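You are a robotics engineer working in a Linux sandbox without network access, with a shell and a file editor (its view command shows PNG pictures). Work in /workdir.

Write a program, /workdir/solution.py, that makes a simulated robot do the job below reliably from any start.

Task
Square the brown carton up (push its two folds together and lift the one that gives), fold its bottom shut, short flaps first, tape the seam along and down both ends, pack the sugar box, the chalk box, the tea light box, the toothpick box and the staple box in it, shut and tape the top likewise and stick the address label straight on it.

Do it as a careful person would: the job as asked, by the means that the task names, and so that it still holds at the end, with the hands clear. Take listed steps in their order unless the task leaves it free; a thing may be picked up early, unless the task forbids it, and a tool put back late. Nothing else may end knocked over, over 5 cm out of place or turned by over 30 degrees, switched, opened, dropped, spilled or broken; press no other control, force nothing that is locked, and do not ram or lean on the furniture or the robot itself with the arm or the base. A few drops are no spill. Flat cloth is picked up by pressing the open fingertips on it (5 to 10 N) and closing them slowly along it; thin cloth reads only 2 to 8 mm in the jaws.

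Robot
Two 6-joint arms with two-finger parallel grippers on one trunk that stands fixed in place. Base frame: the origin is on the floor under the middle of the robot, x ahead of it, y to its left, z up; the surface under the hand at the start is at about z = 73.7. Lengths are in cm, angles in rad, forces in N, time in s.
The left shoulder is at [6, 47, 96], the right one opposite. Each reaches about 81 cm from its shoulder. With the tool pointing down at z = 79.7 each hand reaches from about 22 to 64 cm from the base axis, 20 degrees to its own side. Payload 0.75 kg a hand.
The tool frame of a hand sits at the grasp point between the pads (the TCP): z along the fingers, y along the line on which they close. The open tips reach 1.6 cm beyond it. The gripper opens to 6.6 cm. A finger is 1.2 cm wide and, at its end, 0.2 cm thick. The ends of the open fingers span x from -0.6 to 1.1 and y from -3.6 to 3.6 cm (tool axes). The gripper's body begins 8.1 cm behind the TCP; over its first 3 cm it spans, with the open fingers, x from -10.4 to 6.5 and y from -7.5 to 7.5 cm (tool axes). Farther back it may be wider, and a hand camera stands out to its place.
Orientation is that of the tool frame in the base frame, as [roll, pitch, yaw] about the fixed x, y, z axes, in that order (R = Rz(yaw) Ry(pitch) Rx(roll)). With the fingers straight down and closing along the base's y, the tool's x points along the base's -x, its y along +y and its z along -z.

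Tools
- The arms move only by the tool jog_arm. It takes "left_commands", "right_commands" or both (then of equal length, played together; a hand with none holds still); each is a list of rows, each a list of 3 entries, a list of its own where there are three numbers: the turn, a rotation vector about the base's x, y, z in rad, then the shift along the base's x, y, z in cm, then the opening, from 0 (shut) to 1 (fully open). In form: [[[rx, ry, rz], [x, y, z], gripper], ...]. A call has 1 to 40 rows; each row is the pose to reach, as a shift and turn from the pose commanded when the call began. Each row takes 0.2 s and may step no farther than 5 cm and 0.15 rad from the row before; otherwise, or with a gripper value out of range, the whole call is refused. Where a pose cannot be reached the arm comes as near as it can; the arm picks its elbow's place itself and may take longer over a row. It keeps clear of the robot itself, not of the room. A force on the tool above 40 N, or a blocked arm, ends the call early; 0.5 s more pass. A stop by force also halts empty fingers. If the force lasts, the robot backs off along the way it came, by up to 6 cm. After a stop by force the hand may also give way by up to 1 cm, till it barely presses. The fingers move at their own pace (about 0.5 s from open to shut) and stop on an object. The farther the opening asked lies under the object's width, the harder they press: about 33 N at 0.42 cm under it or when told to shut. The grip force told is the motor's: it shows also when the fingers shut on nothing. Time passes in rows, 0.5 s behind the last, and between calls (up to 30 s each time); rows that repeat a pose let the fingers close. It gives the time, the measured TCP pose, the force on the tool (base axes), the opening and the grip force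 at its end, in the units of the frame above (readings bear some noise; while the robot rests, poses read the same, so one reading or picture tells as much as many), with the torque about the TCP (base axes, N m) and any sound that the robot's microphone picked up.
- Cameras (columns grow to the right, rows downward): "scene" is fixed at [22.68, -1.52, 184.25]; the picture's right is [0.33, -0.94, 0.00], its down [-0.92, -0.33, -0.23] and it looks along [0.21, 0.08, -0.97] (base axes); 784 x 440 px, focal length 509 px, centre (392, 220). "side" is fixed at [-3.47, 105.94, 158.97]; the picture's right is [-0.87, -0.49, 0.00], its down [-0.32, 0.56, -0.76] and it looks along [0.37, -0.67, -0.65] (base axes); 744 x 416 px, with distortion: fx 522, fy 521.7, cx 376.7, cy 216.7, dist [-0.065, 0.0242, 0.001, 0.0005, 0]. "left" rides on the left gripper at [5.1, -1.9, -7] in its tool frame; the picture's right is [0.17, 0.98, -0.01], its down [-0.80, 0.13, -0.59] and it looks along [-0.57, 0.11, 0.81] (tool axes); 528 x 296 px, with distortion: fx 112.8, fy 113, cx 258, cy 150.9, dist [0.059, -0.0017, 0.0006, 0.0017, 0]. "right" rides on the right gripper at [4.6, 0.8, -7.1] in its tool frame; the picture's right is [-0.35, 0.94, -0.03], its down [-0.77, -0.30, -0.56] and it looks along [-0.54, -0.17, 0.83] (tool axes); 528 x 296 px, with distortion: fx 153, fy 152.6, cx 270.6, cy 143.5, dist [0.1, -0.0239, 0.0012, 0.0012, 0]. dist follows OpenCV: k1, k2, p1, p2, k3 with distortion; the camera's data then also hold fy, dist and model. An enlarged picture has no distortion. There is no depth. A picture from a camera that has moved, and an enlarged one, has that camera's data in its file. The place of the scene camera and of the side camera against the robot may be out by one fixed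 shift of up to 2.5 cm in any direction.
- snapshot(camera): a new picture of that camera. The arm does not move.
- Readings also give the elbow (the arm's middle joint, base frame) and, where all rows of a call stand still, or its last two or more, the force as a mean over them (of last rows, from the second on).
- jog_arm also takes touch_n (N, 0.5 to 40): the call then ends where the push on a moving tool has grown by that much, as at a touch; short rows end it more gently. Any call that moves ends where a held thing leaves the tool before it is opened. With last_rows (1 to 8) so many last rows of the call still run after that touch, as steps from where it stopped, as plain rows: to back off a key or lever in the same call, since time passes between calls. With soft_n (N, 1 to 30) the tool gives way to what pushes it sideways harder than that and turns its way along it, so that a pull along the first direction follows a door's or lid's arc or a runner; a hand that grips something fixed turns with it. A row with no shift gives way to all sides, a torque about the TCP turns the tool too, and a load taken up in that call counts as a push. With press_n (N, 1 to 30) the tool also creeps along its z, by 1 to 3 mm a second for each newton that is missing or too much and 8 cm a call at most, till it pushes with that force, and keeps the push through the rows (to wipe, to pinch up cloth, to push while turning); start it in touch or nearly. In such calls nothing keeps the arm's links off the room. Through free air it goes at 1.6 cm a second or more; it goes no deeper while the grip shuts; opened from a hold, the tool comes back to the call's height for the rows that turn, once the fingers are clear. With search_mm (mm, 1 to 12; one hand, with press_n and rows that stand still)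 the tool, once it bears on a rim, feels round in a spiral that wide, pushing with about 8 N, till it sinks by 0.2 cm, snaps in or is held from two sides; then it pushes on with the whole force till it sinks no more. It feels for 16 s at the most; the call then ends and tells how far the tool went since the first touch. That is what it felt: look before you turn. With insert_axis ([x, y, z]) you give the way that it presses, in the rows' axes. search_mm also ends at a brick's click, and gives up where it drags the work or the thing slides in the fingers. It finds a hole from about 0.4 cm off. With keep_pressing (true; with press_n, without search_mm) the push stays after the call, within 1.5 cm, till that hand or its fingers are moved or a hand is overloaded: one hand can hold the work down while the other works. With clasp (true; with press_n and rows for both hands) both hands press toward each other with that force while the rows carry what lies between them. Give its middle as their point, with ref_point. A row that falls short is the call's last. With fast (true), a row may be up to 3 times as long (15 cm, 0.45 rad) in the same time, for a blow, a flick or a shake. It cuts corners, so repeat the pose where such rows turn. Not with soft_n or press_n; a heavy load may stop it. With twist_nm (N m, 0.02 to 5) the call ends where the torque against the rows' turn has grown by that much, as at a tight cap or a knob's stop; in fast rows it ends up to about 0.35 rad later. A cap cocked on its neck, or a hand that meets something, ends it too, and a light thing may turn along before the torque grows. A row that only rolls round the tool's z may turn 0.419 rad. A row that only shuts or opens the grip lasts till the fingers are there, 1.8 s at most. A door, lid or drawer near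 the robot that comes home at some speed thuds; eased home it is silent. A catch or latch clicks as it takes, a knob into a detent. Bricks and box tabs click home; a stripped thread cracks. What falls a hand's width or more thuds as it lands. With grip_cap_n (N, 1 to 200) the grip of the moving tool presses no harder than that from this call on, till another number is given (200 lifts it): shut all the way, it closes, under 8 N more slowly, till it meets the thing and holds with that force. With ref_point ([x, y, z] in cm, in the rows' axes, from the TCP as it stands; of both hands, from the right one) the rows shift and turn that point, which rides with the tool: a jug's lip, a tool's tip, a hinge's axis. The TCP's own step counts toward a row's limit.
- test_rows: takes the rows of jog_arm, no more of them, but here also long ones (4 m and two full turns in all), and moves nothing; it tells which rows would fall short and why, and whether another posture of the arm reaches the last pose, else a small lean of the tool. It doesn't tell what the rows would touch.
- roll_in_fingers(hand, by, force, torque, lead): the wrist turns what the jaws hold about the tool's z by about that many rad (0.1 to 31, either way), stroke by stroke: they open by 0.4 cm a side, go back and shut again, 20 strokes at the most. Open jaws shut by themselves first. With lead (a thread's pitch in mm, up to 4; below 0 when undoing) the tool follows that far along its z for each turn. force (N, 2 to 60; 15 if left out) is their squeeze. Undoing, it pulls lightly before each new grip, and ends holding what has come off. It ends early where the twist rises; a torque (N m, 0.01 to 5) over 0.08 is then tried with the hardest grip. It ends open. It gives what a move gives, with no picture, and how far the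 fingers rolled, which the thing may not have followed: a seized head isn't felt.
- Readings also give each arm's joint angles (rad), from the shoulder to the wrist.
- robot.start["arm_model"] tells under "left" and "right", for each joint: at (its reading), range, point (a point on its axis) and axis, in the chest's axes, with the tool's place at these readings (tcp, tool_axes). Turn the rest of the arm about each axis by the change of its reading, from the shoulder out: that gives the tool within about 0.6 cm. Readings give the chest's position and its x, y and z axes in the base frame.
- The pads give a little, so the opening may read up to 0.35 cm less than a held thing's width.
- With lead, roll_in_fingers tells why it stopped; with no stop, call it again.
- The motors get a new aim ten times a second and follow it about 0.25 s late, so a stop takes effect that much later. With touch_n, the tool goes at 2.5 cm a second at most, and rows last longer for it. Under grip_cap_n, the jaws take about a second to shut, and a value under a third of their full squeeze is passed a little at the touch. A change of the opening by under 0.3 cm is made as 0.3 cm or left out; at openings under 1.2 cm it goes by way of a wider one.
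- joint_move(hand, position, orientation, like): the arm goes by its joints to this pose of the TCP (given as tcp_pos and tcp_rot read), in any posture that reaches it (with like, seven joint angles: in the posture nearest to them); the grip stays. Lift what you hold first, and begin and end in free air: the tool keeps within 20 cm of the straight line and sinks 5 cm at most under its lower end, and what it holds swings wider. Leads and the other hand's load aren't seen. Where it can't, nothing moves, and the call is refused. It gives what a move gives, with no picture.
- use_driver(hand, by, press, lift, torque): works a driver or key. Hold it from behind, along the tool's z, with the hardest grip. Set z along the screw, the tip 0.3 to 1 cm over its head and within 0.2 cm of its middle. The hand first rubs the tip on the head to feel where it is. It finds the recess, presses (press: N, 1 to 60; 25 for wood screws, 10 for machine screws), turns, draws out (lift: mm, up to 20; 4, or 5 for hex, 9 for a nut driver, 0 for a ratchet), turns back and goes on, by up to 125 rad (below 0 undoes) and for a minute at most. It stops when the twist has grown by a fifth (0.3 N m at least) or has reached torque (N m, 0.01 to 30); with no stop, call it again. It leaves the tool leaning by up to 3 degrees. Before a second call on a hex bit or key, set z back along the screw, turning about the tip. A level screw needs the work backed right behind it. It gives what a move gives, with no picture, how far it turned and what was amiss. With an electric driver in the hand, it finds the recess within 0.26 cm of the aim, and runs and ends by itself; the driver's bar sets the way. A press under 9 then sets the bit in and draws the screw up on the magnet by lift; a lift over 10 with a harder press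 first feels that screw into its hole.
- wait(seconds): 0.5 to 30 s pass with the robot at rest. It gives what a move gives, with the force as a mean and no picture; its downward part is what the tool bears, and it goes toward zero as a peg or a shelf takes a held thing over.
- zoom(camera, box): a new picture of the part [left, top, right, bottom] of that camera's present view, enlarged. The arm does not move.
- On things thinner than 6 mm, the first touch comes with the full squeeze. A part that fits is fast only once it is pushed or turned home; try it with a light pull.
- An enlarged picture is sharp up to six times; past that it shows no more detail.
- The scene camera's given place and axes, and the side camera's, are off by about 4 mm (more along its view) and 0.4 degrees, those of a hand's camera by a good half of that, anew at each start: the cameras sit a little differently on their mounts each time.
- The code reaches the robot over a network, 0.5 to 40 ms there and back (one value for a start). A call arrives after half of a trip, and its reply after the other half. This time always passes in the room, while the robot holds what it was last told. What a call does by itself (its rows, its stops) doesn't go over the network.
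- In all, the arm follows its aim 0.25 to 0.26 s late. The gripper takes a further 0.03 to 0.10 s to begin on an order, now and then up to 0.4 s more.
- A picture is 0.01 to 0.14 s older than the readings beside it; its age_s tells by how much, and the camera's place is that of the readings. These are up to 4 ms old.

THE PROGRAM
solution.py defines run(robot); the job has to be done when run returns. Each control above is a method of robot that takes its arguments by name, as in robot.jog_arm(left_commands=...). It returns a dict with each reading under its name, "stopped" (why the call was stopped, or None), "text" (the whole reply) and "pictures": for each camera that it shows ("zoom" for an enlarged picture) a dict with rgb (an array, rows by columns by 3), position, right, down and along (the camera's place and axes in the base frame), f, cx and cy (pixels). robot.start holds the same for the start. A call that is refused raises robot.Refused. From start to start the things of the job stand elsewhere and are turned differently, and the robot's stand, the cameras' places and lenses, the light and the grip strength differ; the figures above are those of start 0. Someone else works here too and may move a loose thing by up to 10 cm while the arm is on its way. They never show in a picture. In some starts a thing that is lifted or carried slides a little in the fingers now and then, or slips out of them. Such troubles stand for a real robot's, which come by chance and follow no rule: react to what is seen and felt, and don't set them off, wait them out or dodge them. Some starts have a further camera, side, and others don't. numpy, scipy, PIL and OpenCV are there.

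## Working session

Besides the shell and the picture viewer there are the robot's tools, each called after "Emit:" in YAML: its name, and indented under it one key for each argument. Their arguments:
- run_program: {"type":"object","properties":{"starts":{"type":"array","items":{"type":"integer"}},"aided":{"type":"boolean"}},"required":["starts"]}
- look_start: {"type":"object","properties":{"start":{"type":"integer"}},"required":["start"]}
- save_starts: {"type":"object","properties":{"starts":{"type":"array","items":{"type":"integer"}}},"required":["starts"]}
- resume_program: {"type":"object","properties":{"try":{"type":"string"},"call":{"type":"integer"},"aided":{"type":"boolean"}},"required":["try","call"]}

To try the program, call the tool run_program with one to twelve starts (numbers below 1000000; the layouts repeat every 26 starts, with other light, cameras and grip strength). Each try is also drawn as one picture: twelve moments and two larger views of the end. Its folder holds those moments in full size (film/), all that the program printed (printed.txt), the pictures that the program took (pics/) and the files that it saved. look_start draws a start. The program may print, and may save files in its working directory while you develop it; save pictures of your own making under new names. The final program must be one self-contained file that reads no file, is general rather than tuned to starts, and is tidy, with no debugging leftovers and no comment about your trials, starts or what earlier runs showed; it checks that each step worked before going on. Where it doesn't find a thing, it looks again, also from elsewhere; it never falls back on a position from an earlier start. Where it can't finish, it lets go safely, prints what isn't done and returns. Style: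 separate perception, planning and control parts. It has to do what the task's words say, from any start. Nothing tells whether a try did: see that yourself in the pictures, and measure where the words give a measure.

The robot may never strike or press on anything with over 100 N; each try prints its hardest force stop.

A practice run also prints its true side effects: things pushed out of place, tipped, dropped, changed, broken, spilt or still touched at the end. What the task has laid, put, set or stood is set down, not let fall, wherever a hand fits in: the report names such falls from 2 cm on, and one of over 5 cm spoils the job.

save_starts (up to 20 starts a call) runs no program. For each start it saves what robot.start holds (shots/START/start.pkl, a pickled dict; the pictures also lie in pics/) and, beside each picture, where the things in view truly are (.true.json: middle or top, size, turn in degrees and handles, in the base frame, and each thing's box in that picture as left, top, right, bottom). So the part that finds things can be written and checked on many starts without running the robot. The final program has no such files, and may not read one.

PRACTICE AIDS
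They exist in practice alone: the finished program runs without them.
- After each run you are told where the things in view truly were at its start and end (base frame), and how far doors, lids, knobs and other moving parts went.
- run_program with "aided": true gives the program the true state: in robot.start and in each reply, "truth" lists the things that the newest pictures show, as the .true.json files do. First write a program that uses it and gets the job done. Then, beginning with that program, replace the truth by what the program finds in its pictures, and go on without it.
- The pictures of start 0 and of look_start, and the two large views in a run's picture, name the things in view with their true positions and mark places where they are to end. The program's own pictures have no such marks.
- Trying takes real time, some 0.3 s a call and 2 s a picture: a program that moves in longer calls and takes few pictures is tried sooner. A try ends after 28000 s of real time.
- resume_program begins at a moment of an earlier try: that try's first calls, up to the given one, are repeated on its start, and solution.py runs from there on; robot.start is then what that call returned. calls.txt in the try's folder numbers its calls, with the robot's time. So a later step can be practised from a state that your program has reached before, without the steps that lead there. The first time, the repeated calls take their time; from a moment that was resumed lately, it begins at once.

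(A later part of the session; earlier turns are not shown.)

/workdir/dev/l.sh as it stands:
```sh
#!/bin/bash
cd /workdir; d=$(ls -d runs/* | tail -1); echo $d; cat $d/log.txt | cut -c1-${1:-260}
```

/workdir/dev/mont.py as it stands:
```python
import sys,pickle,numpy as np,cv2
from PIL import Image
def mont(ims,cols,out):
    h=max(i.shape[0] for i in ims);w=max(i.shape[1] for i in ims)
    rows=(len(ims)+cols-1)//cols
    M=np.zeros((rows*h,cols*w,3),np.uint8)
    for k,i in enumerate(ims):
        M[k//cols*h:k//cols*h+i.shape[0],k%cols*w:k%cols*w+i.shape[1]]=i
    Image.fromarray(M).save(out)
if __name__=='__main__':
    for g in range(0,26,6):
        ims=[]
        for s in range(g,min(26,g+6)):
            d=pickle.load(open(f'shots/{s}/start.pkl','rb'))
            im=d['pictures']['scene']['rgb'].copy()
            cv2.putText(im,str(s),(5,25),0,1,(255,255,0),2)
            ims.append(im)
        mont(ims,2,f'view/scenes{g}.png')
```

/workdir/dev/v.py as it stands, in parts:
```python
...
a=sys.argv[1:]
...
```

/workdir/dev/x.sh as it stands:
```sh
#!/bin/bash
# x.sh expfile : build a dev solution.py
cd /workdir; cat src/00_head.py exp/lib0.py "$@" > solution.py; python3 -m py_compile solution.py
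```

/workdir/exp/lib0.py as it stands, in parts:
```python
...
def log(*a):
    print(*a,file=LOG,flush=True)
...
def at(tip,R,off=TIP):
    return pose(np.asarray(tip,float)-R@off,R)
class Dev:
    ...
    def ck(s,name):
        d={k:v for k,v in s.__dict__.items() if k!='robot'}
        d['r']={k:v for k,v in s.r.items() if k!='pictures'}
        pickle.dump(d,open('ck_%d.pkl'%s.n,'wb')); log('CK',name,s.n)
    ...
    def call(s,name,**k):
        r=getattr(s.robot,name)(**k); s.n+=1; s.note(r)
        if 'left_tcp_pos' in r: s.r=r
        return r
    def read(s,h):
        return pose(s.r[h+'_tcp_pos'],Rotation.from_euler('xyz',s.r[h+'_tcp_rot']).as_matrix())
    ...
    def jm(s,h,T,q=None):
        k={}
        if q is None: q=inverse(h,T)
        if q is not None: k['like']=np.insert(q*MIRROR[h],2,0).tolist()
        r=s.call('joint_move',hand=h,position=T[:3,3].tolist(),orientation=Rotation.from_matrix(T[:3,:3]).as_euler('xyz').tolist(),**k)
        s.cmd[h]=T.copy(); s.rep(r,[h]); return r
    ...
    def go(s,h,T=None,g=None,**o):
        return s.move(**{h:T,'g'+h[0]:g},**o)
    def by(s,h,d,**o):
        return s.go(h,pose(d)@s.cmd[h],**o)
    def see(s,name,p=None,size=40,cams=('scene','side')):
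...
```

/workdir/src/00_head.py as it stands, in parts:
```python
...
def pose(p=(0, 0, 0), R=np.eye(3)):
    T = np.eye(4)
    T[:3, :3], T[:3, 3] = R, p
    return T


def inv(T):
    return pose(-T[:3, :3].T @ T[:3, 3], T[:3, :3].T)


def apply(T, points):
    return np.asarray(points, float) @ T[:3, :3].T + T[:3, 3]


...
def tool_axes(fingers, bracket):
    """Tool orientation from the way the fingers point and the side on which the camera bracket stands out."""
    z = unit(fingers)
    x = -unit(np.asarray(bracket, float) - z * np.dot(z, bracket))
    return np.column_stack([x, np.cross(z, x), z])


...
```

```bash
cd /workdir && dev/l.sh; dev/v.py c=3 g=0.6 'v*'
```

```text
runs/005_start0
{'name': 'red tape gun', 'centre': [52.9, -22.1, 76.6], 'size': [30.7, 12.5, 5.8], 'yaw': 6.0, 'tilt': 0, 'foot_top_z': [73.7, 79.5], 'handles': [[43.7, -24.8, 76.6]]}
#1 t2 r p [ 46.47 -24.51  89.07] e [-0.18 -0.23 -1.53] [-1.2  1.9 -0.2] F [6.7, 4.0, -0.4] M [-0.08, 0.09, 0.01] o 6.61 0.0
  see above {'right wall': 2.0, 'right bottom': -0.0, 'back wall': 178.0, 'back bottom': 0.0, 'back top': 0.0, 'front bottom': 0.0, 'front top': 0.0}
#4 t4 r p [ 46.5  -24.56  76.43] e [-0.15 -0.28 -0.17] [-0.3  0.6 -0.3] F [1.0, 0.2, 1.9] M [-0.09, 0.12, 0.03] o 5.29 0.1
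  see down {'right wall': 2.0, 'right top': -0.0, 'back wall': 178.0, 'back bottom': 0.0, 'back top': 0.0, 'front bottom': 0.0, 'front top': 0.0}
CK open 6
#7 t6 r p [ 46.49 -24.57  76.27] e [-0.16 -0.29 -0.33] [-0.3  0.6 -0.2] F [-0.9, 0.1, 7.5] M [-0.14, -0.15, -0.02] o 2.2 32.8
  see shut {'right wall': 2.0, 'back wall': 178.0, 'back bottom': 0.0, 'back top': 0.0, 'front bottom': 0.0, 'front top': 0.0, 'left wall': 2.0}
#10 t9 r p [ 45.88 -24.82  85.95] e [-0.77 -0.54 -2.65] [-2.   3.1  0. ] F [0.7, 0.3, -7.2] M [-0.08, 0.13, -0.01] o 2.18 33.4
  see up {'right wall': 2.0, 'right bottom': -0.0, 'back wall': 178.0, 'back bottom': 0.0, 'back top': 0.0, 'front bottom': 0.0, 'front top': 0.0}
{'name': 'red tape gun', 'centre': [51.9, -22.1, 83.1], 'size': [30.7, 12.5, 5.8], 'yaw': 8.0, 'tilt': 27, 'foot_top_z': [73.4, 92.8], 'handles': [[43.8, -24.9, 87.2]]}
CK lifted 13
#14 t15 r p [ 39.82 -10.14  98.97] e [-0.18 -0.14 -1.03] [-1.7  2.7  0.1] F [-0.5, -0.3, -1.0] M [-0.45, 0.29, -0.05] o 2.16 32.8
  see hor {'right wall': 2.0, 'back wall': 178.0, 'back bottom': 0.0, 'back top': 0.0, 'front bottom': 0.0, 'left wall': 2.0, 'left bottom': 0.0, 'front top': 0.0}
{'name': 'red tape gun', 'centre': [47.1, -6.1, 100.9], 'size': [30.7, 12.5, 5.8], 'yaw': 42.0, 'tilt': 93, 'foot_top_z': [93.4, 108.4], 'handles': [[40.0, -12.4, 99.8]]}
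#18 t20 r p [ 39.83 -10.07 101.15] e [-0.17 -0.07 -2.85] [-2.3  3.3  0.2] F [0.6, 0.4, -9.1] M [-0.16, 0.15, 0.13] o 2.18 33.1
  see hang {'right wall': 2.0, 'back wall': 178.0, 'back bottom': 0.0, 'back top': 0.0, 'front bottom': 0.0, 'left wall': 2.0, 'left bottom': 0.0, 'front top': 0.0}
{'name': 'red tape gun', 'centre': [44.2, -5.9, 96.9], 'size': [30.7, 12.5, 5.8], 'yaw': 77.0, 'tilt': 134, 'foot_top_z': [83.1, 110.8], 'handles': [[41.0, -12.4, 103.1]]}
CK hang 21
/workdir/runs/005_start0 15
```

View /workdir/view/a.png

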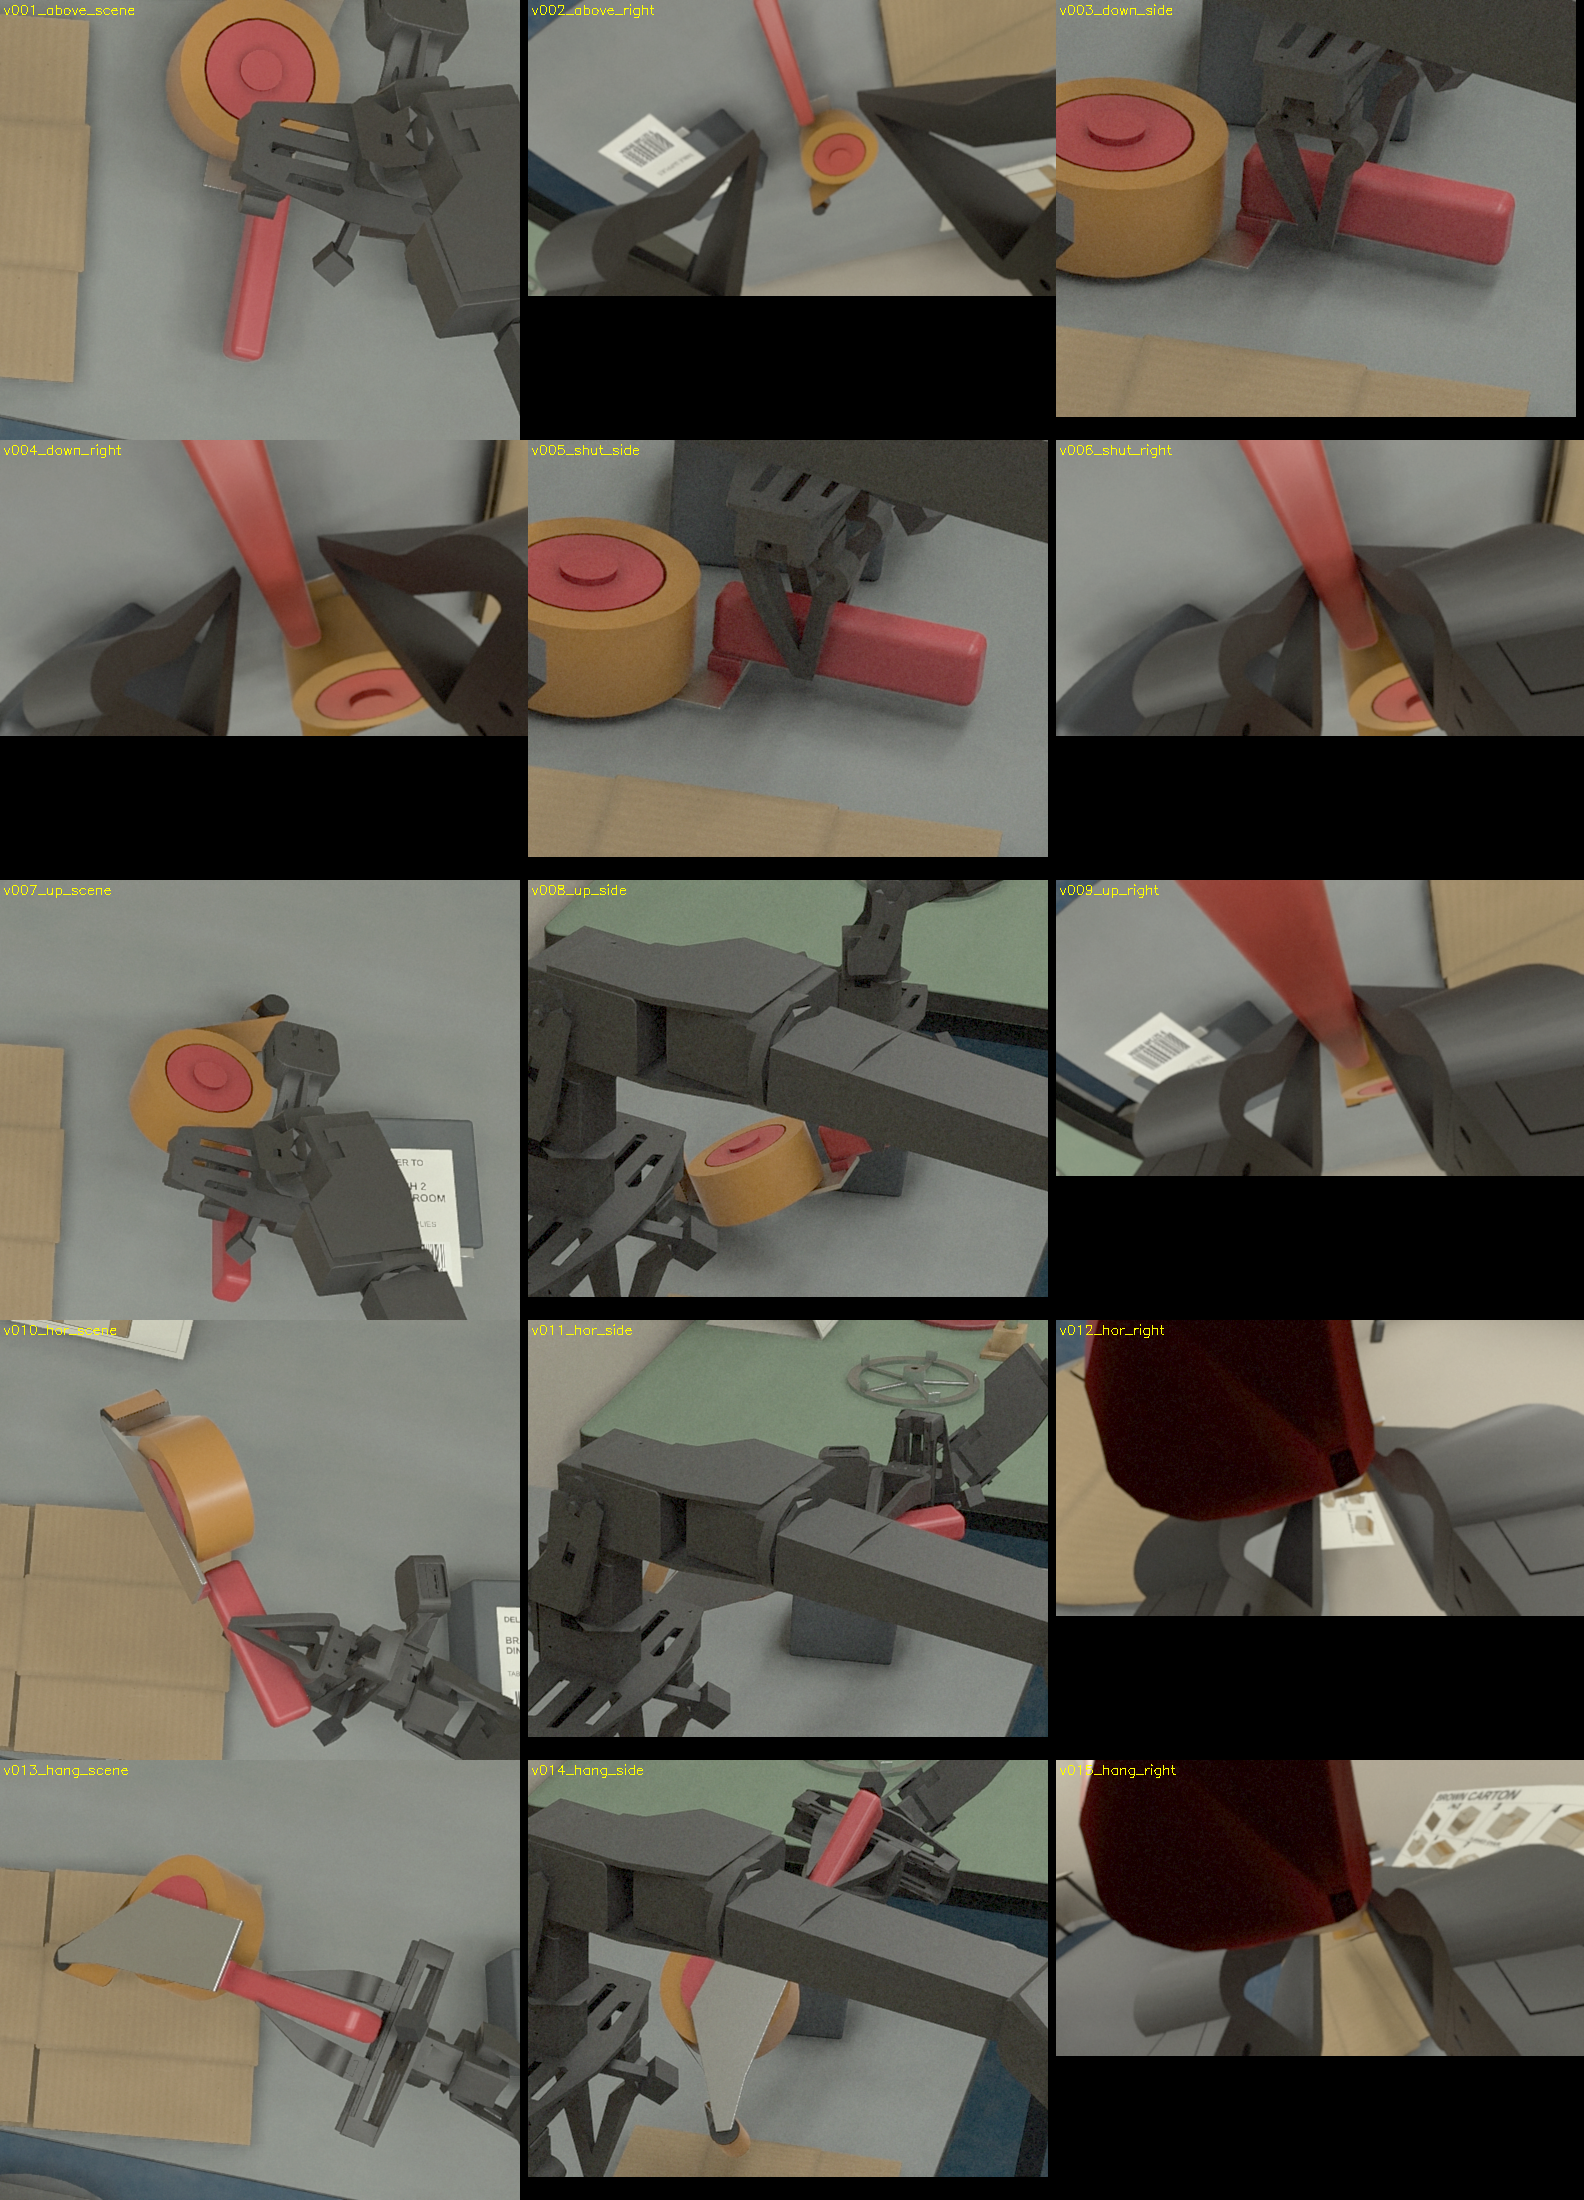

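```bash
cd /workdir
cat > exp/e2.py <<'E'
def run(robot):
    d=Dev(robot)
    d.jm('left',pose([15,75,105],tool_axes(-Z,Y)))
    d.jm('right',pose([30,-30,100],tool_axes(-Z,X)))
    d.see('start',None,30,('right',))
    g=d.truth['red tape gun']; log(g); d.v['g']=g
    hc=np.array(g['handles'][0]); a=np.radians(g['yaw']+4)
    ax=np.array([np.cos(a),np.sin(a),0])
    R=tool_axes(-Z+0.4*ax,ax)
    p=hc+ax*2.5
    d.go('right',at(p+[0,0,6],R),g=0.8)
    d.go('right',at(p+[0,0,0.2],R),v=10)
    d.ck('open')
    d.go('right',g=0,hold=4)
    for k in range(5):
        d.by('right',Z*4.5+ax*(0.5+k*0.7),v=5)
        d.see('up',p+[7,0,12],45,('side',)); log(d.fresh.get('red tape gun'))
    d.call('wait',seconds=5)
    d.see('up',p+[7,0,12],45,('side',)); log(d.fresh.get('red tape gun'))
    d.ck('lifted')
E
dev/x.sh exp/e2.py
```

```text
(no output)
```

Emit:
run_program:
  starts: [8]
  aided: true

```text
start 8: the program ran to its end; ended at 24 s after 18 calls; force stops 0; side effects: tape gun is still touched; picture: runs/006_start8/film.png
truly, at the start (base frame, cm): brown carton middle [35.6, 12.9, 73.4], turned -95.0 degrees; sugar box middle [36.2, 35.0, 75.0], turned 71.0 degrees; brown carton inside top [31.1, 13.2, 81.0], turned -95.0 degrees; chalk box middle [64.1, 14.6, 74.3], turned -6.0 degrees; tea light box middle [54.4, 24.1, 74.9], turned -22.0 degrees; toothpick box middle [67.4, 27.3, 74.9], turned 80.0 degrees; staple box middle [48.9, 48.4, 74.5], turned 83.0 degrees; address label middle [35.0, -40.8, 80.7], turned -79.0 degrees; brown carton back bottom flap middle [25.5, -1.4, 74.3], turned to 0.0 degrees (shut 90.0, open 0.0); brown carton back wall middle [34.4, -2.1, 74.3], turned to 178.0 degrees (shut 90.0, open 0.0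); brown carton front bottom flap middle [26.7, 13.6, 73.4], turned to 0.0 degrees (shut 90.0, open 0.0); brown carton back top flap middle [43.3, -2.8, 74.3], turned to 0.0 degrees (shut 90.0, open 0.0); brown carton left bottom flap middle [27.3, 16.5, 74.0], turned to 0.0 degrees (shut 90.0, open 0.0); brown carton left wall middle [35.8, 15.9, 74.0], turned to 2.0 degrees (shut 90.0, open 0.0); brown carton front top flap middle [44.4, 12.2, 73.4], turned to 0.0 degrees (shut 90.0, open 0.0); brown carton left top flap middle [44.3, 15.2, 74.0], turned to 0.0 degrees (shut 90.0, open 0.0)
truly, at the end (base frame, cm): brown carton middle [35.6, 12.9, 73.4], turned -95.0 degrees; sugar box middle [36.2, 35.0, 75.0], turned 71.0 degrees; brown carton inside top [31.1, 13.2, 81.0], turned -95.0 degrees; chalk box middle [64.1, 14.6, 74.3], turned -6.0 degrees; tea light box middle [54.4, 24.1, 74.9], turned -22.0 degrees; toothpick box middle [67.4, 27.3, 74.9], turned 80.0 degrees; staple box middle [48.9, 48.4, 74.5], turned 83.0 degrees; address label middle [35.0, -40.8, 80.7], turned -79.0 degrees; red tape gun middle [49.2, -24.9, 91.0], turned -14.0 degrees; label feeder middle [37.5, -40.3, 76.9], turned -79.0 degrees; brown carton back top flap middle [43.3, -2.8, 74.3], turned to 0.0 degrees (shut 90.0, open 0.0); brown carton back wall middle [34.4, -2.1, 74.3], turned to 178.0 degrees (shut 90.0, open 0.0); brown carton back bottom flap middle [25.5, -1.4, 74.3], turned to 0.0 degrees (shut 90.0, open 0.0)
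truly, parts that move: brown carton back bottom flap turns from 90 (shut) to 0 (open) degrees: 0 at the start, 0 to 0 on the way, 0 at the end; brown carton back wall turns from 90 (shut) to 0 (open) degrees: 178 at the start, 178 to 178 on the way, 178 at the end; brown carton front bottom flap turns from 90 (shut) to 0 (open) degrees: 0 at the start, 0 to 0 on the way, 0 at the end; brown carton back top flap turns from 90 (shut) to 0 (open) degrees: 0 at the start, 0 to 0 on the way, 0 at the end; brown carton left bottom flap turns from 90 (shut) to 0 (open) degrees: 0 at the start, 0 to 0 on the way, 0 at the end; brown carton left wall turns from 90 (shut) to 0 (open) degrees: 2 at the start, 2 to 2 on the way, 2 at the end; brown carton front top flap turns from 90 (shut) to 0 (open) degrees: 0 at the start, 0 to 0 on the way, 0 at the end; brown carton left top flap turns from 90 (shut) to 0 (open) degrees: 0 at the start, 0 to 0 on the way, 0 at the end
```

```bash
cd /workdir && dev/l.sh; dev/v.py c=4 s=0.7 g=0.6 'v*'
```

```text
runs/006_start8
#1 t3 l p [ 15.01  74.83 104.77] e [ 0.01 -0.17 -0.23] [-0.6  0.3 -0.2] F [0.4, -0.8, 1.8] M [-0.07, 0.03, -0.03] o 6.6 0.1
#2 t5 r p [ 29.91 -29.87  99.47] e [-0.09  0.13 -0.53] [-1.   1.1  0. ] F [3.5, 2.2, 0.4] M [-0.08, 0.14, 0.02] o 6.6 0.0
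  see start {'right wall': 2.0, 'right bottom': -0.0, 'back wall': 178.0, 'back bottom': 0.0, 'back top': 0.0}
{'name': 'red tape gun', 'centre': [44.7, -23.9, 76.1], 'size': [30.7, 12.5, 5.8], 'yaw': -18.0, 'tilt': 0, 'foot_top_z': [73.2, 79.0], 'handles': [[35.3, -22.7, 76.1]]}
#4 t7 r p [ 36.77 -23.47  83.2 ] e [-0.6  -0.25 -0.48] [-0.6  0.9 -0.4] F [-2.7, -2.8, 1.2] M [-0.05, 0.1, -0.04] o 5.3 0.0
#5 t8 r p [ 37.1  -23.11  78.  ] e [-0.27  0.11  0.12] [-0.3  0.3  0.1] F [0.5, -0.2, 2.2] M [-0.09, 0.03, -0.1] o 5.3 0.0
CK open 5
#6 t10 r p [ 37.12 -23.08  77.96] e [-0.25  0.14  0.08] [-0.1  0.2  0. ] F [-0.8, 1.8, 8.5] M [-0.18, 0.03, -0.15] o 2.18 20.4
#7 t12 r p [ 37.02 -24.    80.79] e [-0.84 -0.66 -1.59] [-1.6  1.8  0.7] F [0.2, 1.4, -6.9] M [0.04, 0.16, 0.09] o 2.18 20.4
  see up {'right wall': 2.0, 'back wall': 178.0, 'back top': 0.0, 'right bottom': -0.0, 'back bottom': 0.0, 'front top': 0.0}
{'name': 'red tape gun', 'centre': [44.3, -24.6, 77.9], 'size': [30.7, 12.5, 5.8], 'yaw': -14.0, 'tilt': 8, 'foot_top_z': [72.7, 83.0], 'handles': [[34.9, -24.1, 79.2]]}
#9 t13 r p [ 38.3  -24.08  84.98] e [-0.72 -0.45 -1.9 ] [-1.8  2.   0.4] F [0.9, 0.3, -6.9] M [0.03, 0.13, 0.1] o 2.18 19.7
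  see up {'right wall': 2.0, 'back top': 0.0, 'back wall': 178.0, 'right bottom': -0.0, 'back bottom': 0.0, 'front top': 0.0}
{'name': 'red tape gun', 'centre': [45.1, -24.6, 80.6], 'size': [30.7, 12.5, 5.8], 'yaw': -15.0, 'tilt': 19, 'foot_top_z': [72.5, 88.6], 'handles': [[36.1, -24.1, 83.7]]}
#11 t15 r p [ 40.24 -24.41  89.45] e [-0.63 -0.32 -1.93] [-1.8  2.2  0.3] F [1.0, 0.1, -6.3] M [-0.05, 0.04, 0.03] o 2.18 19.9
  see up {'right wall': 2.0, 'back top': 0.0, 'back wall': 178.0, 'right bottom': -0.0, 'back bottom': 0.0, 'front top': 0.0}
{'name': 'red tape gun', 'centre': [46.1, -24.7, 83.5], 'size': [30.7, 12.5, 5.8], 'yaw': -15.0, 'tilt': 33, 'foot_top_z': [72.4, 94.5], 'handles': [[38.1, -24.3, 88.6]]}
#13 t17 r p [ 42.9  -25.02  93.68] e [-0.49 -0.3  -2.2 ] [-1.8  2.5  0.3] F [0.8, 0.1, -7.8] M [0.01, 0.09, 0.06] o 2.18 19.9
  see up {'right wall': 2.0, 'back top': 0.0, 'back wall': 178.0, 'right bottom': -0.0, 'back bottom': 0.0, 'front top': 0.0}
{'name': 'red tape gun', 'centre': [47.2, -24.8, 86.1], 'size': [30.7, 12.5, 5.8], 'yaw': -15.0, 'tilt': 50, 'foot_top_z': [72.3, 100.0], 'handles': [[41.0, -24.9, 93.4]]}
#15 t19 r p [ 46.13 -25.67  99.26] e [-0.46 -0.15 -1.12] [-0.8  1.5  0.4] F [-5.2, -2.8, -5.6] M [0.0, 0.06, 0.05] o 2.18 20.0
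  see up {'back top': 0.0, 'right wall': 2.0, 'back wall': 178.0, 'right bottom': -0.0, 'back bottom': 0.0}
{'name': 'red tape gun', 'centre': [49.3, -24.9, 91.0], 'size': [30.7, 12.5, 5.8], 'yaw': -14.0, 'tilt': 61, 'foot_top_z': [76.1, 105.9], 'handles': [[44.5, -25.5, 99.2]]}
  see up {'back top': 0.0, 'right wall': 2.0, 'back wall': 178.0, 'right bottom': -0.0, 'back bottom': 0.0}
{'name': 'red tape gun', 'centre': [49.2, -24.9, 91.0], 'size': [30.7, 12.5, 5.8], 'yaw': -14.0, 'tilt': 61, 'foot_top_z': [76.1, 105.9], 'handles': [[44.5, -25.5, 99.2]]}
CK lifted 18
/workdir/runs/006_start8 7
```

View /workdir/view/a.png

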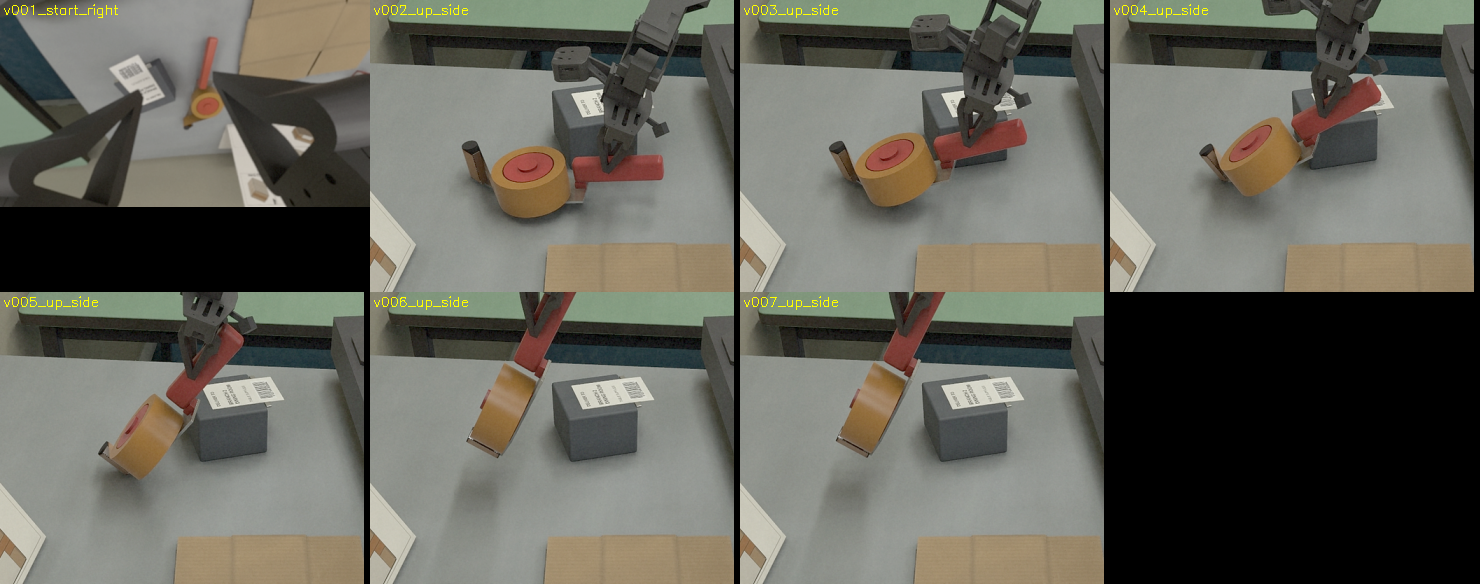

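```bash
cd /workdir && cat >> exp/lib0.py <<'E'
GUN_MID=np.array([9.35,1.75,0]); ROLLER=np.array([23.55,-3.35,0])
def gun_pose(t,R0):
    def res(x):
        R=Rotation.from_rotvec(x[:3]).as_matrix()@R0; p=x[3:]
        yaw=np.degrees(np.arctan2(R[1,0],R[0,0])); h=np.hypot(R[0,0],R[1,0])
        ext=np.abs(R[2])@[30.7,12.5,5.8]
        return np.r_[p-t['handles'][0],p+R@GUN_MID-t['centre'],((yaw-t['yaw']+180)%360-180)*0.1*h*(h>0.4),0.1*(np.degrees(np.arccos(R[2,2]))-t['tilt']),0.7*(ext-np.diff(t['foot_top_z'])),x[:3]*0.05]
    x=optimize.least_squares(res,np.r_[0,0,0,t['handles'][0]]).x
    return pose(x[3:],Rotation.from_rotvec(x[:3]).as_matrix()@R0)
def gun_in_hand(d):
    T=d.read('right'); R0=(T@d.v['H'])[:3,:3] if 'H' in d.v else np.column_stack([T[:3,2],T[:3,1],-T[:3,0]])
    if 'red tape gun' not in d.fresh: log('  no gun truth'); return d.v['H']
    G=gun_pose(d.fresh['red tape gun'],R0); d.v['H']=inv(T)@G
    log('  gun in hand',d.v['H'][:3,3],'e',d.v['H'][:3,0],'n',d.v['H'][:3,1],'roller',apply(G,ROLLER))
    return d.v['H']
def gun_at(roller,travel,lean):
    """lean>0: handle leans toward travel"""
    a=np.radians(lean); e=-Z*np.cos(a)-travel*np.sin(a); n=-travel*np.cos(a)+Z*np.sin(a)
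    return at(roller,np.column_stack([e,n,np.cross(e,n)]),ROLLER)
E
cat > exp/e3.py <<'E'
def run(robot):
    d=Dev(robot,'/workdir/runs/006_start8/ck_18.pkl')
    H=gun_in_hand(d)
    d.by('right',Z*6)
    G=lambda p,l:gun_at(np.array(p),X,l)@inv(H)
    d.go('right',G([27,-8,81],0),w=25)
    d.see('a',[30,-8,80],25,('side',)); H=gun_in_hand(d)
    d.go('right',G([27,-8,78],0),v=5)
    d.see('b',[30,-8,78],20,('side',)); gun_in_hand(d)
    d.ck('over')
    for p,l in [([27,-8,76],0),([27,-8,75],0),([30,-8,75],0),([33,-8,75],0),([36,-8,75],0),([38,-8,80],0),([38,-8,81],-20),([38,-8,82],-40),([39,-8,84],-50),([40,-8,88],-20)]:
        d.go('right',G(p,l),v=4,w=20)
        d.see('t',[32,-8,79],22,('side',)); gun_in_hand(d)
        d.ck('t')
E
dev/x.sh exp/e3.py
```

```text
(no output)
```

Emit:
resume_program:
  try: "006_start8"
  call: 18
  aided: true

```text
start 8: the program ran to its end; ended at 52 s after 25 calls; force stops 0; side effects: tape gun is still touched; picture: runs/007_start8/film.png
truly, at the start (base frame, cm): brown carton middle [35.6, 12.9, 73.4], turned -95.0 degrees; sugar box middle [36.2, 35.0, 75.0], turned 71.0 degrees; brown carton inside top [31.1, 13.2, 81.0], turned -95.0 degrees; chalk box middle [64.1, 14.6, 74.3], turned -6.0 degrees; tea light box middle [54.4, 24.1, 74.9], turned -22.0 degrees; toothpick box middle [67.4, 27.3, 74.9], turned 80.0 degrees; staple box middle [48.9, 48.4, 74.5], turned 83.0 degrees; address label middle [35.0, -40.8, 80.7], turned -79.0 degrees; brown carton back bottom flap middle [25.5, -1.4, 74.3], turned to 0.0 degrees (shut 90.0, open 0.0); brown carton back wall middle [34.4, -2.1, 74.3], turned to 178.0 degrees (shut 90.0, open 0.0); brown carton front bottom flap middle [26.7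, 13.6, 73.4], turned to 0.0 degrees (shut 90.0, open 0.0); brown carton back top flap middle [43.3, -2.8, 74.3], turned to 0.0 degrees (shut 90.0, open 0.0); brown carton left bottom flap middle [27.3, 16.5, 74.0], turned to 0.0 degrees (shut 90.0, open 0.0); brown carton left wall middle [35.8, 15.9, 74.0], turned to 2.0 degrees (shut 90.0, open 0.0); brown carton front top flap middle [44.4, 12.2, 73.4], turned to 0.0 degrees (shut 90.0, open 0.0); brown carton left top flap middle [44.3, 15.2, 74.0], turned to 0.0 degrees (shut 90.0, open 0.0)
truly, at the end (base frame, cm): brown carton middle [35.6, 12.9, 73.4], turned -95.0 degrees; sugar box middle [36.2, 35.0, 75.0], turned 71.0 degrees; brown carton inside top [31.1, 13.2, 81.0], turned -95.0 degrees; chalk box middle [64.1, 14.6, 74.3], turned -6.0 degrees; tea light box middle [54.4, 24.1, 74.9], turned -22.0 degrees; toothpick box middle [67.4, 27.3, 74.9], turned 80.0 degrees; staple box middle [48.9, 48.4, 74.5], turned 83.0 degrees; address label middle [35.0, -40.8, 80.7], turned -79.0 degrees; red tape gun middle [30.1, -7.9, 98.4], turned 4.0 degrees; brown carton back bottom flap middle [25.5, -1.4, 74.3], turned to 0.4 degrees (shut 90.0, open 0.0); brown carton back wall middle [34.4, -2.1, 74.3], turned to 178.0 degrees (shut 90.0, open 0.0); brown carton back top flap middle [43.3, -2.8, 74.3], turned to 0.0 degrees (shut 90.0, open 0.0); brown carton front bottom flap middle [26.7, 13.6, 73.4], turned to -0.0 degrees (shut 90.0, open 0.0); brown carton left bottom flap middle [27.3, 16.5, 74.0], turned to 0.0 degrees (shut 90.0, open 0.0); brown carton left wall middle [35.8, 15.9, 74.0], turned to 2.0 degrees (shut 90.0, open 0.0); brown carton front top flap middle [44.4, 12.2, 73.4], turned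 to -0.0 degrees (shut 90.0, open 0.0)
truly, parts that move: brown carton back bottom flap turns from 90 (shut) to 0 (open) degrees: 0 at the start, 0 to 0.4 on the way, 0.4 at the end; brown carton back wall turns from 90 (shut) to 0 (open) degrees: 178 at the start, 178 to 178 on the way, 178 at the end; brown carton front bottom flap turns from 90 (shut) to 0 (open) degrees: 0 at the start, 0 to 0 on the way, -0 at the end; brown carton back top flap turns from 90 (shut) to 0 (open) degrees: 0 at the start, 0 to 0 on the way, 0 at the end; brown carton left bottom flap turns from 90 (shut) to 0 (open) degrees: 0 at the start, 0 to 0 on the way, 0 at the end; brown carton left wall turns from 90 (shut) to 0 (open) degrees: 2 at the start, 2 to 2 on the way, 2 at the end; brown carton front top flap turns from 90 (shut) to 0 (open) degrees: 0 at the start, 0 to 0 on the way, -0 at the end; brown carton left top flap turns from 90 (shut) to 0 (open) degrees: 0 at the start, 0 to 0 on the way, 0 at the end
```

```bash
cd /workdir && dev/l.sh | grep -v ' see '; dev/v.py c=4 s=0.75 g=0.6 'v*'; tail -3 $(ls -d runs/* | tail -1)/calls.txt
```

```text
runs/007_start8
  gun in hand [ 1.58 -0.24 -0.52] e [-0.14  0.01  0.99] n [-0.02  1.   -0.02] roller [ 54.54 -31.48  78.5 ]
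#19 t25 r p [ 46.41 -25.46 104.42] e [-0.18  0.06 -1.96] [-1.4  2.3  0.3] F [-1.2, -0.8, -7.1] M [-0.03, 0.04, 0.05] o 2.18 20.4
#20 t30 r p [ 23.39  -6.61 102.85] e [ 0.01 -0.1  -0.96] [-1.3  0.1 -0.4] F [-3.0, -6.4, -6.7] M [0.16, -0.15, 0.03] o 2.18 20.1
  gun in hand [ 1.6   0.11 -0.54] e [-0.18  0.05  0.98] n [-0.03  1.   -0.05] roller [25.79 -7.79 79.99]
#22 t32 r p [ 23.78  -6.6  100.23] e [ 0.04 -0.08 -0.51] [-0.9  0.5 -0.4] F [0.5, -0.8, -1.8] M [-0.04, -0.01, -0.02] o 2.18 19.9
  gun in hand [ 1.62  0.1  -0.49] e [-0.19  0.05  0.98] n [ 0.08  1.   -0.03] roller [26.86 -7.76 77.44]
CK over 23
#24 t33 r p [24.67 -6.79 98.77] e [ 0.93 -0.27  0.03] [-0.3 -0.2 -0.6] F [6.2, 5.2, 11.6] M [-0.17, 0.43, -0.01] o 2.26 19.8
  gun in hand [ 1.56  0.27 -0.64] e [-0.24  0.06  0.97] n [0.3  0.95 0.01] roller [27.22 -5.85 76.17]
CK t 25
#26 t34 r p [24.88 -7.   98.57] e [ 1.14 -0.48  0.83] [ 0.4 -0.7 -0.5] F [5.6, 3.5, 19.2] M [-0.37, 0.84, 0.03] o 2.29 20.4
  gun in hand [ 1.63  0.32 -0.75] e [-0.26  0.08  0.96] n [0.39 0.92 0.03] roller [27.05 -5.03 76.17]
CK t 27
#28 t36 r p [26.41 -6.68 97.49] e [-0.33 -0.16 -0.25] [-0.5  0.  -0.3] F [-3.1, -5.4, 4.2] M [0.01, -0.28, 0.0] o 2.21 19.7
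  gun in hand [ 1.69  0.2  -0.78] e [-0.22 -0.01  0.98] n [0.03 1.   0.02] roller [30.84 -7.12 75.26]
CK t 29
#30 t37 r p [29.52 -6.49 97.52] e [-0.22  0.03 -0.22] [-0.5  0.  -0.4] F [-3.6, -5.8, 3.2] M [0.05, -0.34, -0.01] o 2.21 19.7
  gun in hand [ 1.67  0.23 -0.76] e [-0.22 -0.01  0.97] n [0.07 1.   0.03] roller [33.99 -6.67 75.29]
CK t 31
#32 t38 r p [32.4  -6.56 97.53] e [-0.34 -0.04 -0.21] [-0.5  0.1 -0.3] F [-4.2, -5.9, 3.1] M [0.03, -0.33, -0.03] o 2.21 20.2
  gun in hand [ 1.61  0.19 -0.81] e [-0.22 -0.01  0.98] n [0.04 1.   0.02] roller [36.83 -6.91 75.3 ]
CK t 33
#34 t41 r p [ 34.54  -6.56 101.71] e [-0.2  -0.04 -1.03] [-1.2  0.8 -0. ] F [-4.8, -7.3, -7.0] M [0.16, -0.08, 0.01] o 2.21 20.1
  gun in hand [ 1.63  0.05 -0.79] e [-0.23 -0.    0.97] n [0.1  0.99 0.03] roller [38.59 -6.64 79.41]
CK t 35
#36 t43 r p [27.02 -6.56 99.2 ] e [-0.14 -0.04 -2.05] [-2.5  1.6 -0. ] F [2.7, 8.6, -3.5] M [-0.08, 0.16, -0.02] o 2.18 19.7
  gun in hand [ 1.79  0.19 -0.53] e [-0.21  0.04  0.98] n [ 0.03  1.   -0.03] roller [37.42 -8.12 78.82]
CK t 37
#38 t46 r p [20.63 -6.67 96.25] e [-0.25 -0.15 -1.07] [-1.3  1.1 -0.2] F [0.7, 2.6, -3.0] M [0.1, 0.31, -0.01] o 2.18 20.1
  gun in hand [ 2.05  0.37 -0.4 ] e [-0.19  0.04  0.98] n [ 0.03  1.   -0.03] roller [37.44 -8.44 80.6 ]
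CK t 39
#40 t47 r p [19.11 -6.58 95.31] e [-0.37 -0.06 -0.81] [-0.6  1.4  0. ] F [-0.1, -0.1, -3.8] M [0.15, 0.43, 0.05] o 2.18 20.6
  gun in hand [ 2.12  0.31 -0.34] e [-0.18  0.05  0.98] n [ 0.03  1.   -0.04] roller [38.29 -8.49 82.52]
CK t 41
#42 t52 r p [ 29.1   -6.46 107.11] e [-0.06  0.06 -1.14] [-1.2  0.8  0. ] F [-3.2, -7.3, -6.5] M [0.14, -0.07, 0.04] o 2.18 19.7
  gun in hand [ 1.66  0.19 -0.48] e [-0.22  0.05  0.97] n [ 0.03  1.   -0.04] roller [39.54 -7.23 86.65]
CK t 43
/workdir/runs/007_start8 12
41 47.2 s zoom
42 51.9 s jog_arm
43 51.9 s zoom
```

View /workdir/view/a.png

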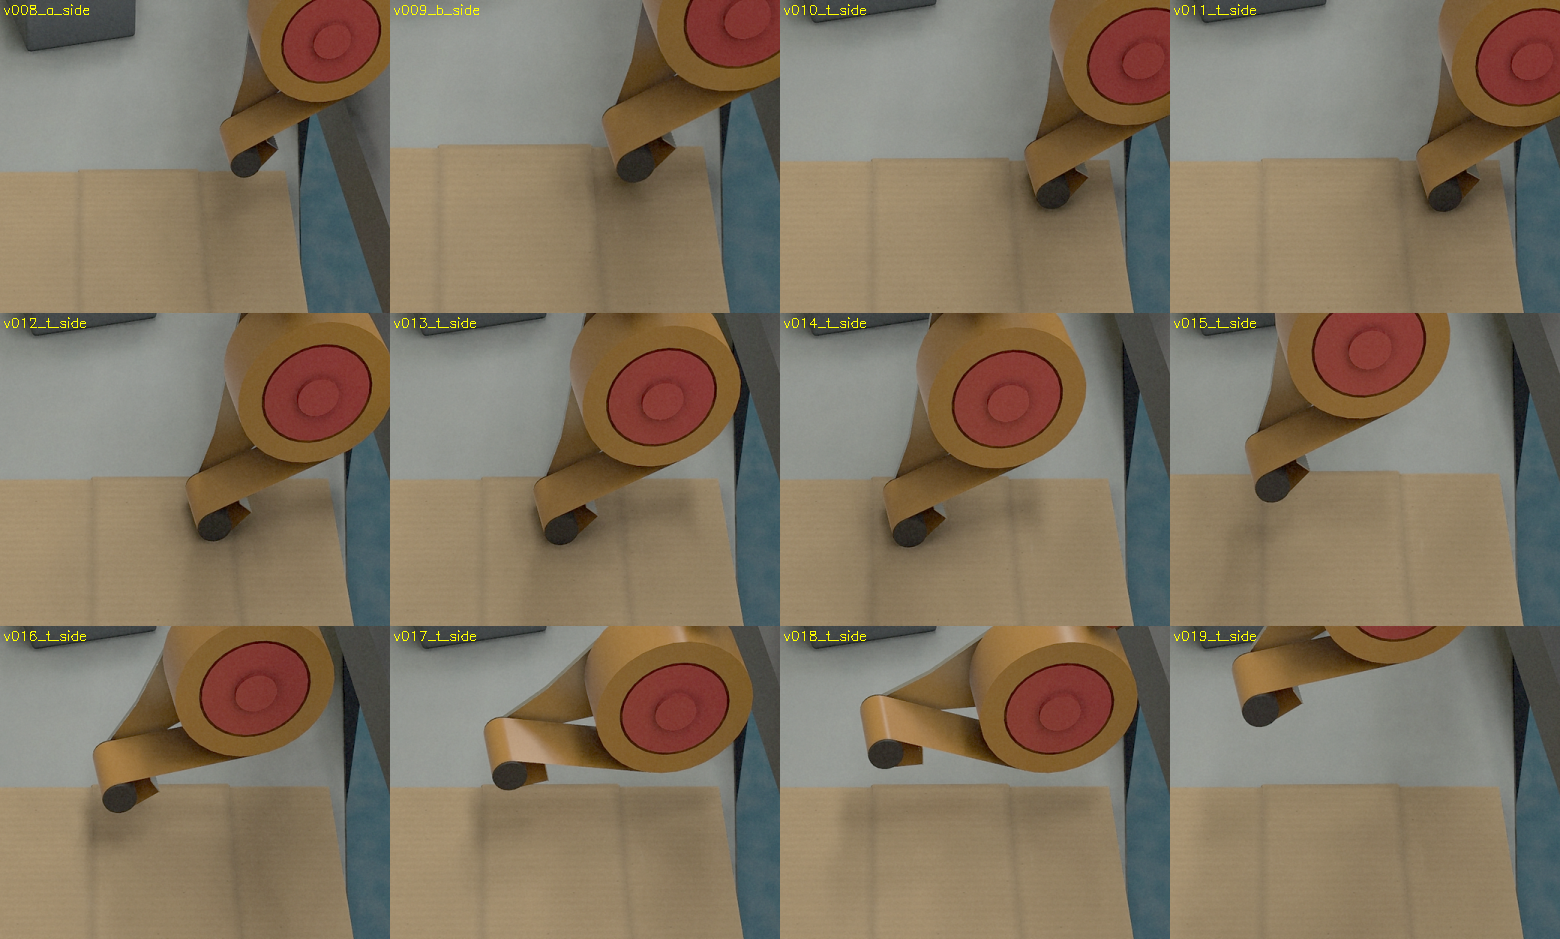

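```bash
cd /workdir && cat > exp/e4.py <<'E'
def run(robot):
    d=Dev(robot,'/workdir/runs/007_start8/ck_43.pkl')
    H=d.v['H']
    G=lambda p,l:gun_at(np.array(p),X,l)@inv(H)
    for lean,x0 in [(-25,34),(35,24)]:
        d.go('right',G([x0,-8,82],lean),w=25)
        for p,l in [([x0,-8,74.5],lean),([x0+3,-8,74.3],lean),([x0+6,-8,74.3],lean),([x0+8,-8,81],lean)]:
            d.go('right',G(p,l),v=3,w=20,hold=3)
            d.see('t',[x0+3,-8,79],22,('side',)); gun_in_hand(d)
            d.ck('t')
E
dev/x.sh exp/e4.py
```

```text
(no output)
```

Emit:
resume_program:
  try: "007_start8"
  call: 43
  aided: true

```text
start 8: the program ran to its end; ended at 75 s after 18 calls; force stops 1, the hardest at 42 N; side effects: tape gun is still touched; picture: runs/008_start8/film.png
truly, at the start (base frame, cm): brown carton middle [35.6, 12.9, 73.4], turned -95.0 degrees; sugar box middle [36.2, 35.0, 75.0], turned 71.0 degrees; brown carton inside top [31.1, 13.2, 81.0], turned -95.0 degrees; chalk box middle [64.1, 14.6, 74.3], turned -6.0 degrees; tea light box middle [54.4, 24.1, 74.9], turned -22.0 degrees; toothpick box middle [67.4, 27.3, 74.9], turned 80.0 degrees; staple box middle [48.9, 48.4, 74.5], turned 83.0 degrees; address label middle [35.0, -40.8, 80.7], turned -79.0 degrees; brown carton back bottom flap middle [25.5, -1.4, 74.3], turned to 0.0 degrees (shut 90.0, open 0.0); brown carton back wall middle [34.4, -2.1, 74.3], turned to 178.0 degrees (shut 90.0, open 0.0); brown carton front bottom flap middle [26.7, 13.6, 73.4], turned to 0.0 degrees (shut 90.0, open 0.0); brown carton back top flap middle [43.3, -2.8, 74.3], turned to 0.0 degrees (shut 90.0, open 0.0); brown carton left bottom flap middle [27.3, 16.5, 74.0], turned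 to 0.0 degrees (shut 90.0, open 0.0); brown carton left wall middle [35.8, 15.9, 74.0], turned to 2.0 degrees (shut 90.0, open 0.0); brown carton front top flap middle [44.4, 12.2, 73.4], turned to 0.0 degrees (shut 90.0, open 0.0); brown carton left top flap middle [44.3, 15.2, 74.0], turned to 0.0 degrees (shut 90.0, open 0.0)
truly, at the end (base frame, cm): brown carton middle [35.6, 12.8, 73.7], turned -95.0 degrees; sugar box middle [36.2, 35.0, 75.0], turned 71.0 degrees; brown carton inside top [31.1, 12.9, 81.4], turned -95.0 degrees; chalk box middle [64.1, 14.6, 74.3], turned -6.0 degrees; tea light box middle [54.4, 24.1, 74.9], turned -22.0 degrees; toothpick box middle [67.4, 27.3, 74.9], turned 80.0 degrees; staple box middle [48.9, 48.4, 74.5], turned 83.0 degrees; address label middle [35.0, -40.8, 80.7], turned -79.0 degrees; red tape gun middle [30.5, -8.3, 90.2], turned 177.0 degrees; brown carton back wall middle [34.4, -2.1, 74.1], turned to 178.0 degrees (shut 90.0, open 0.0); brown carton back top flap middle [43.3, -2.8, 74.1], turned to 0.4 degrees (shut 90.0, open 0.0); brown carton back bottom flap middle [25.5, -1.4, 74.1], turned to 0.2 degrees (shut 90.0, open 0.0); brown carton front top flap middle [44.4, 12.1, 73.7], turned to -0.0 degrees (shut 90.0, open 0.0); brown carton left wall middle [35.8, 15.8, 74.5], turned to 2.0 degrees (shut 90.0, open 0.0); brown carton front bottom flap middle [26.7, 13.5, 73.7], turned to 0.1 degrees (shut 90.0, open 0.0); brown carton left top flap middle [44.3, 15.2, 74.5], turned to 0.0 degrees (shut 90.0, open 0.0)
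truly, parts that move: brown carton back bottom flap turns from 90 (shut) to 0 (open) degrees: 0 at the start, 0 to 0.4 on the way, 0.2 at the end; brown carton back wall turns from 90 (shut) to 0 (open) degrees: 178 at the start, 178 to 178 on the way, 178 at the end; brown carton front bottom flap turns from 90 (shut) to 0 (open) degrees: 0 at the start, 0 to 0.1 on the way, 0.1 at the end; brown carton back top flap turns from 90 (shut) to 0 (open) degrees: 0 at the start, 0 to 0.4 on the way, 0.4 at the end; brown carton left bottom flap turns from 90 (shut) to 0 (open) degrees: 0 at the start, 0 to 0 on the way, 0 at the end; brown carton left wall turns from 90 (shut) to 0 (open) degrees: 2 at the start, 2 to 2 on the way, 2 at the end; brown carton front top flap turns from 90 (shut) to 0 (open) degrees: 0 at the start, 0 to 0 on the way, -0 at the end; brown carton left top flap turns from 90 (shut) to 0 (open) degrees: 0 at the start, 0 to 0 on the way, 0 at the end
```

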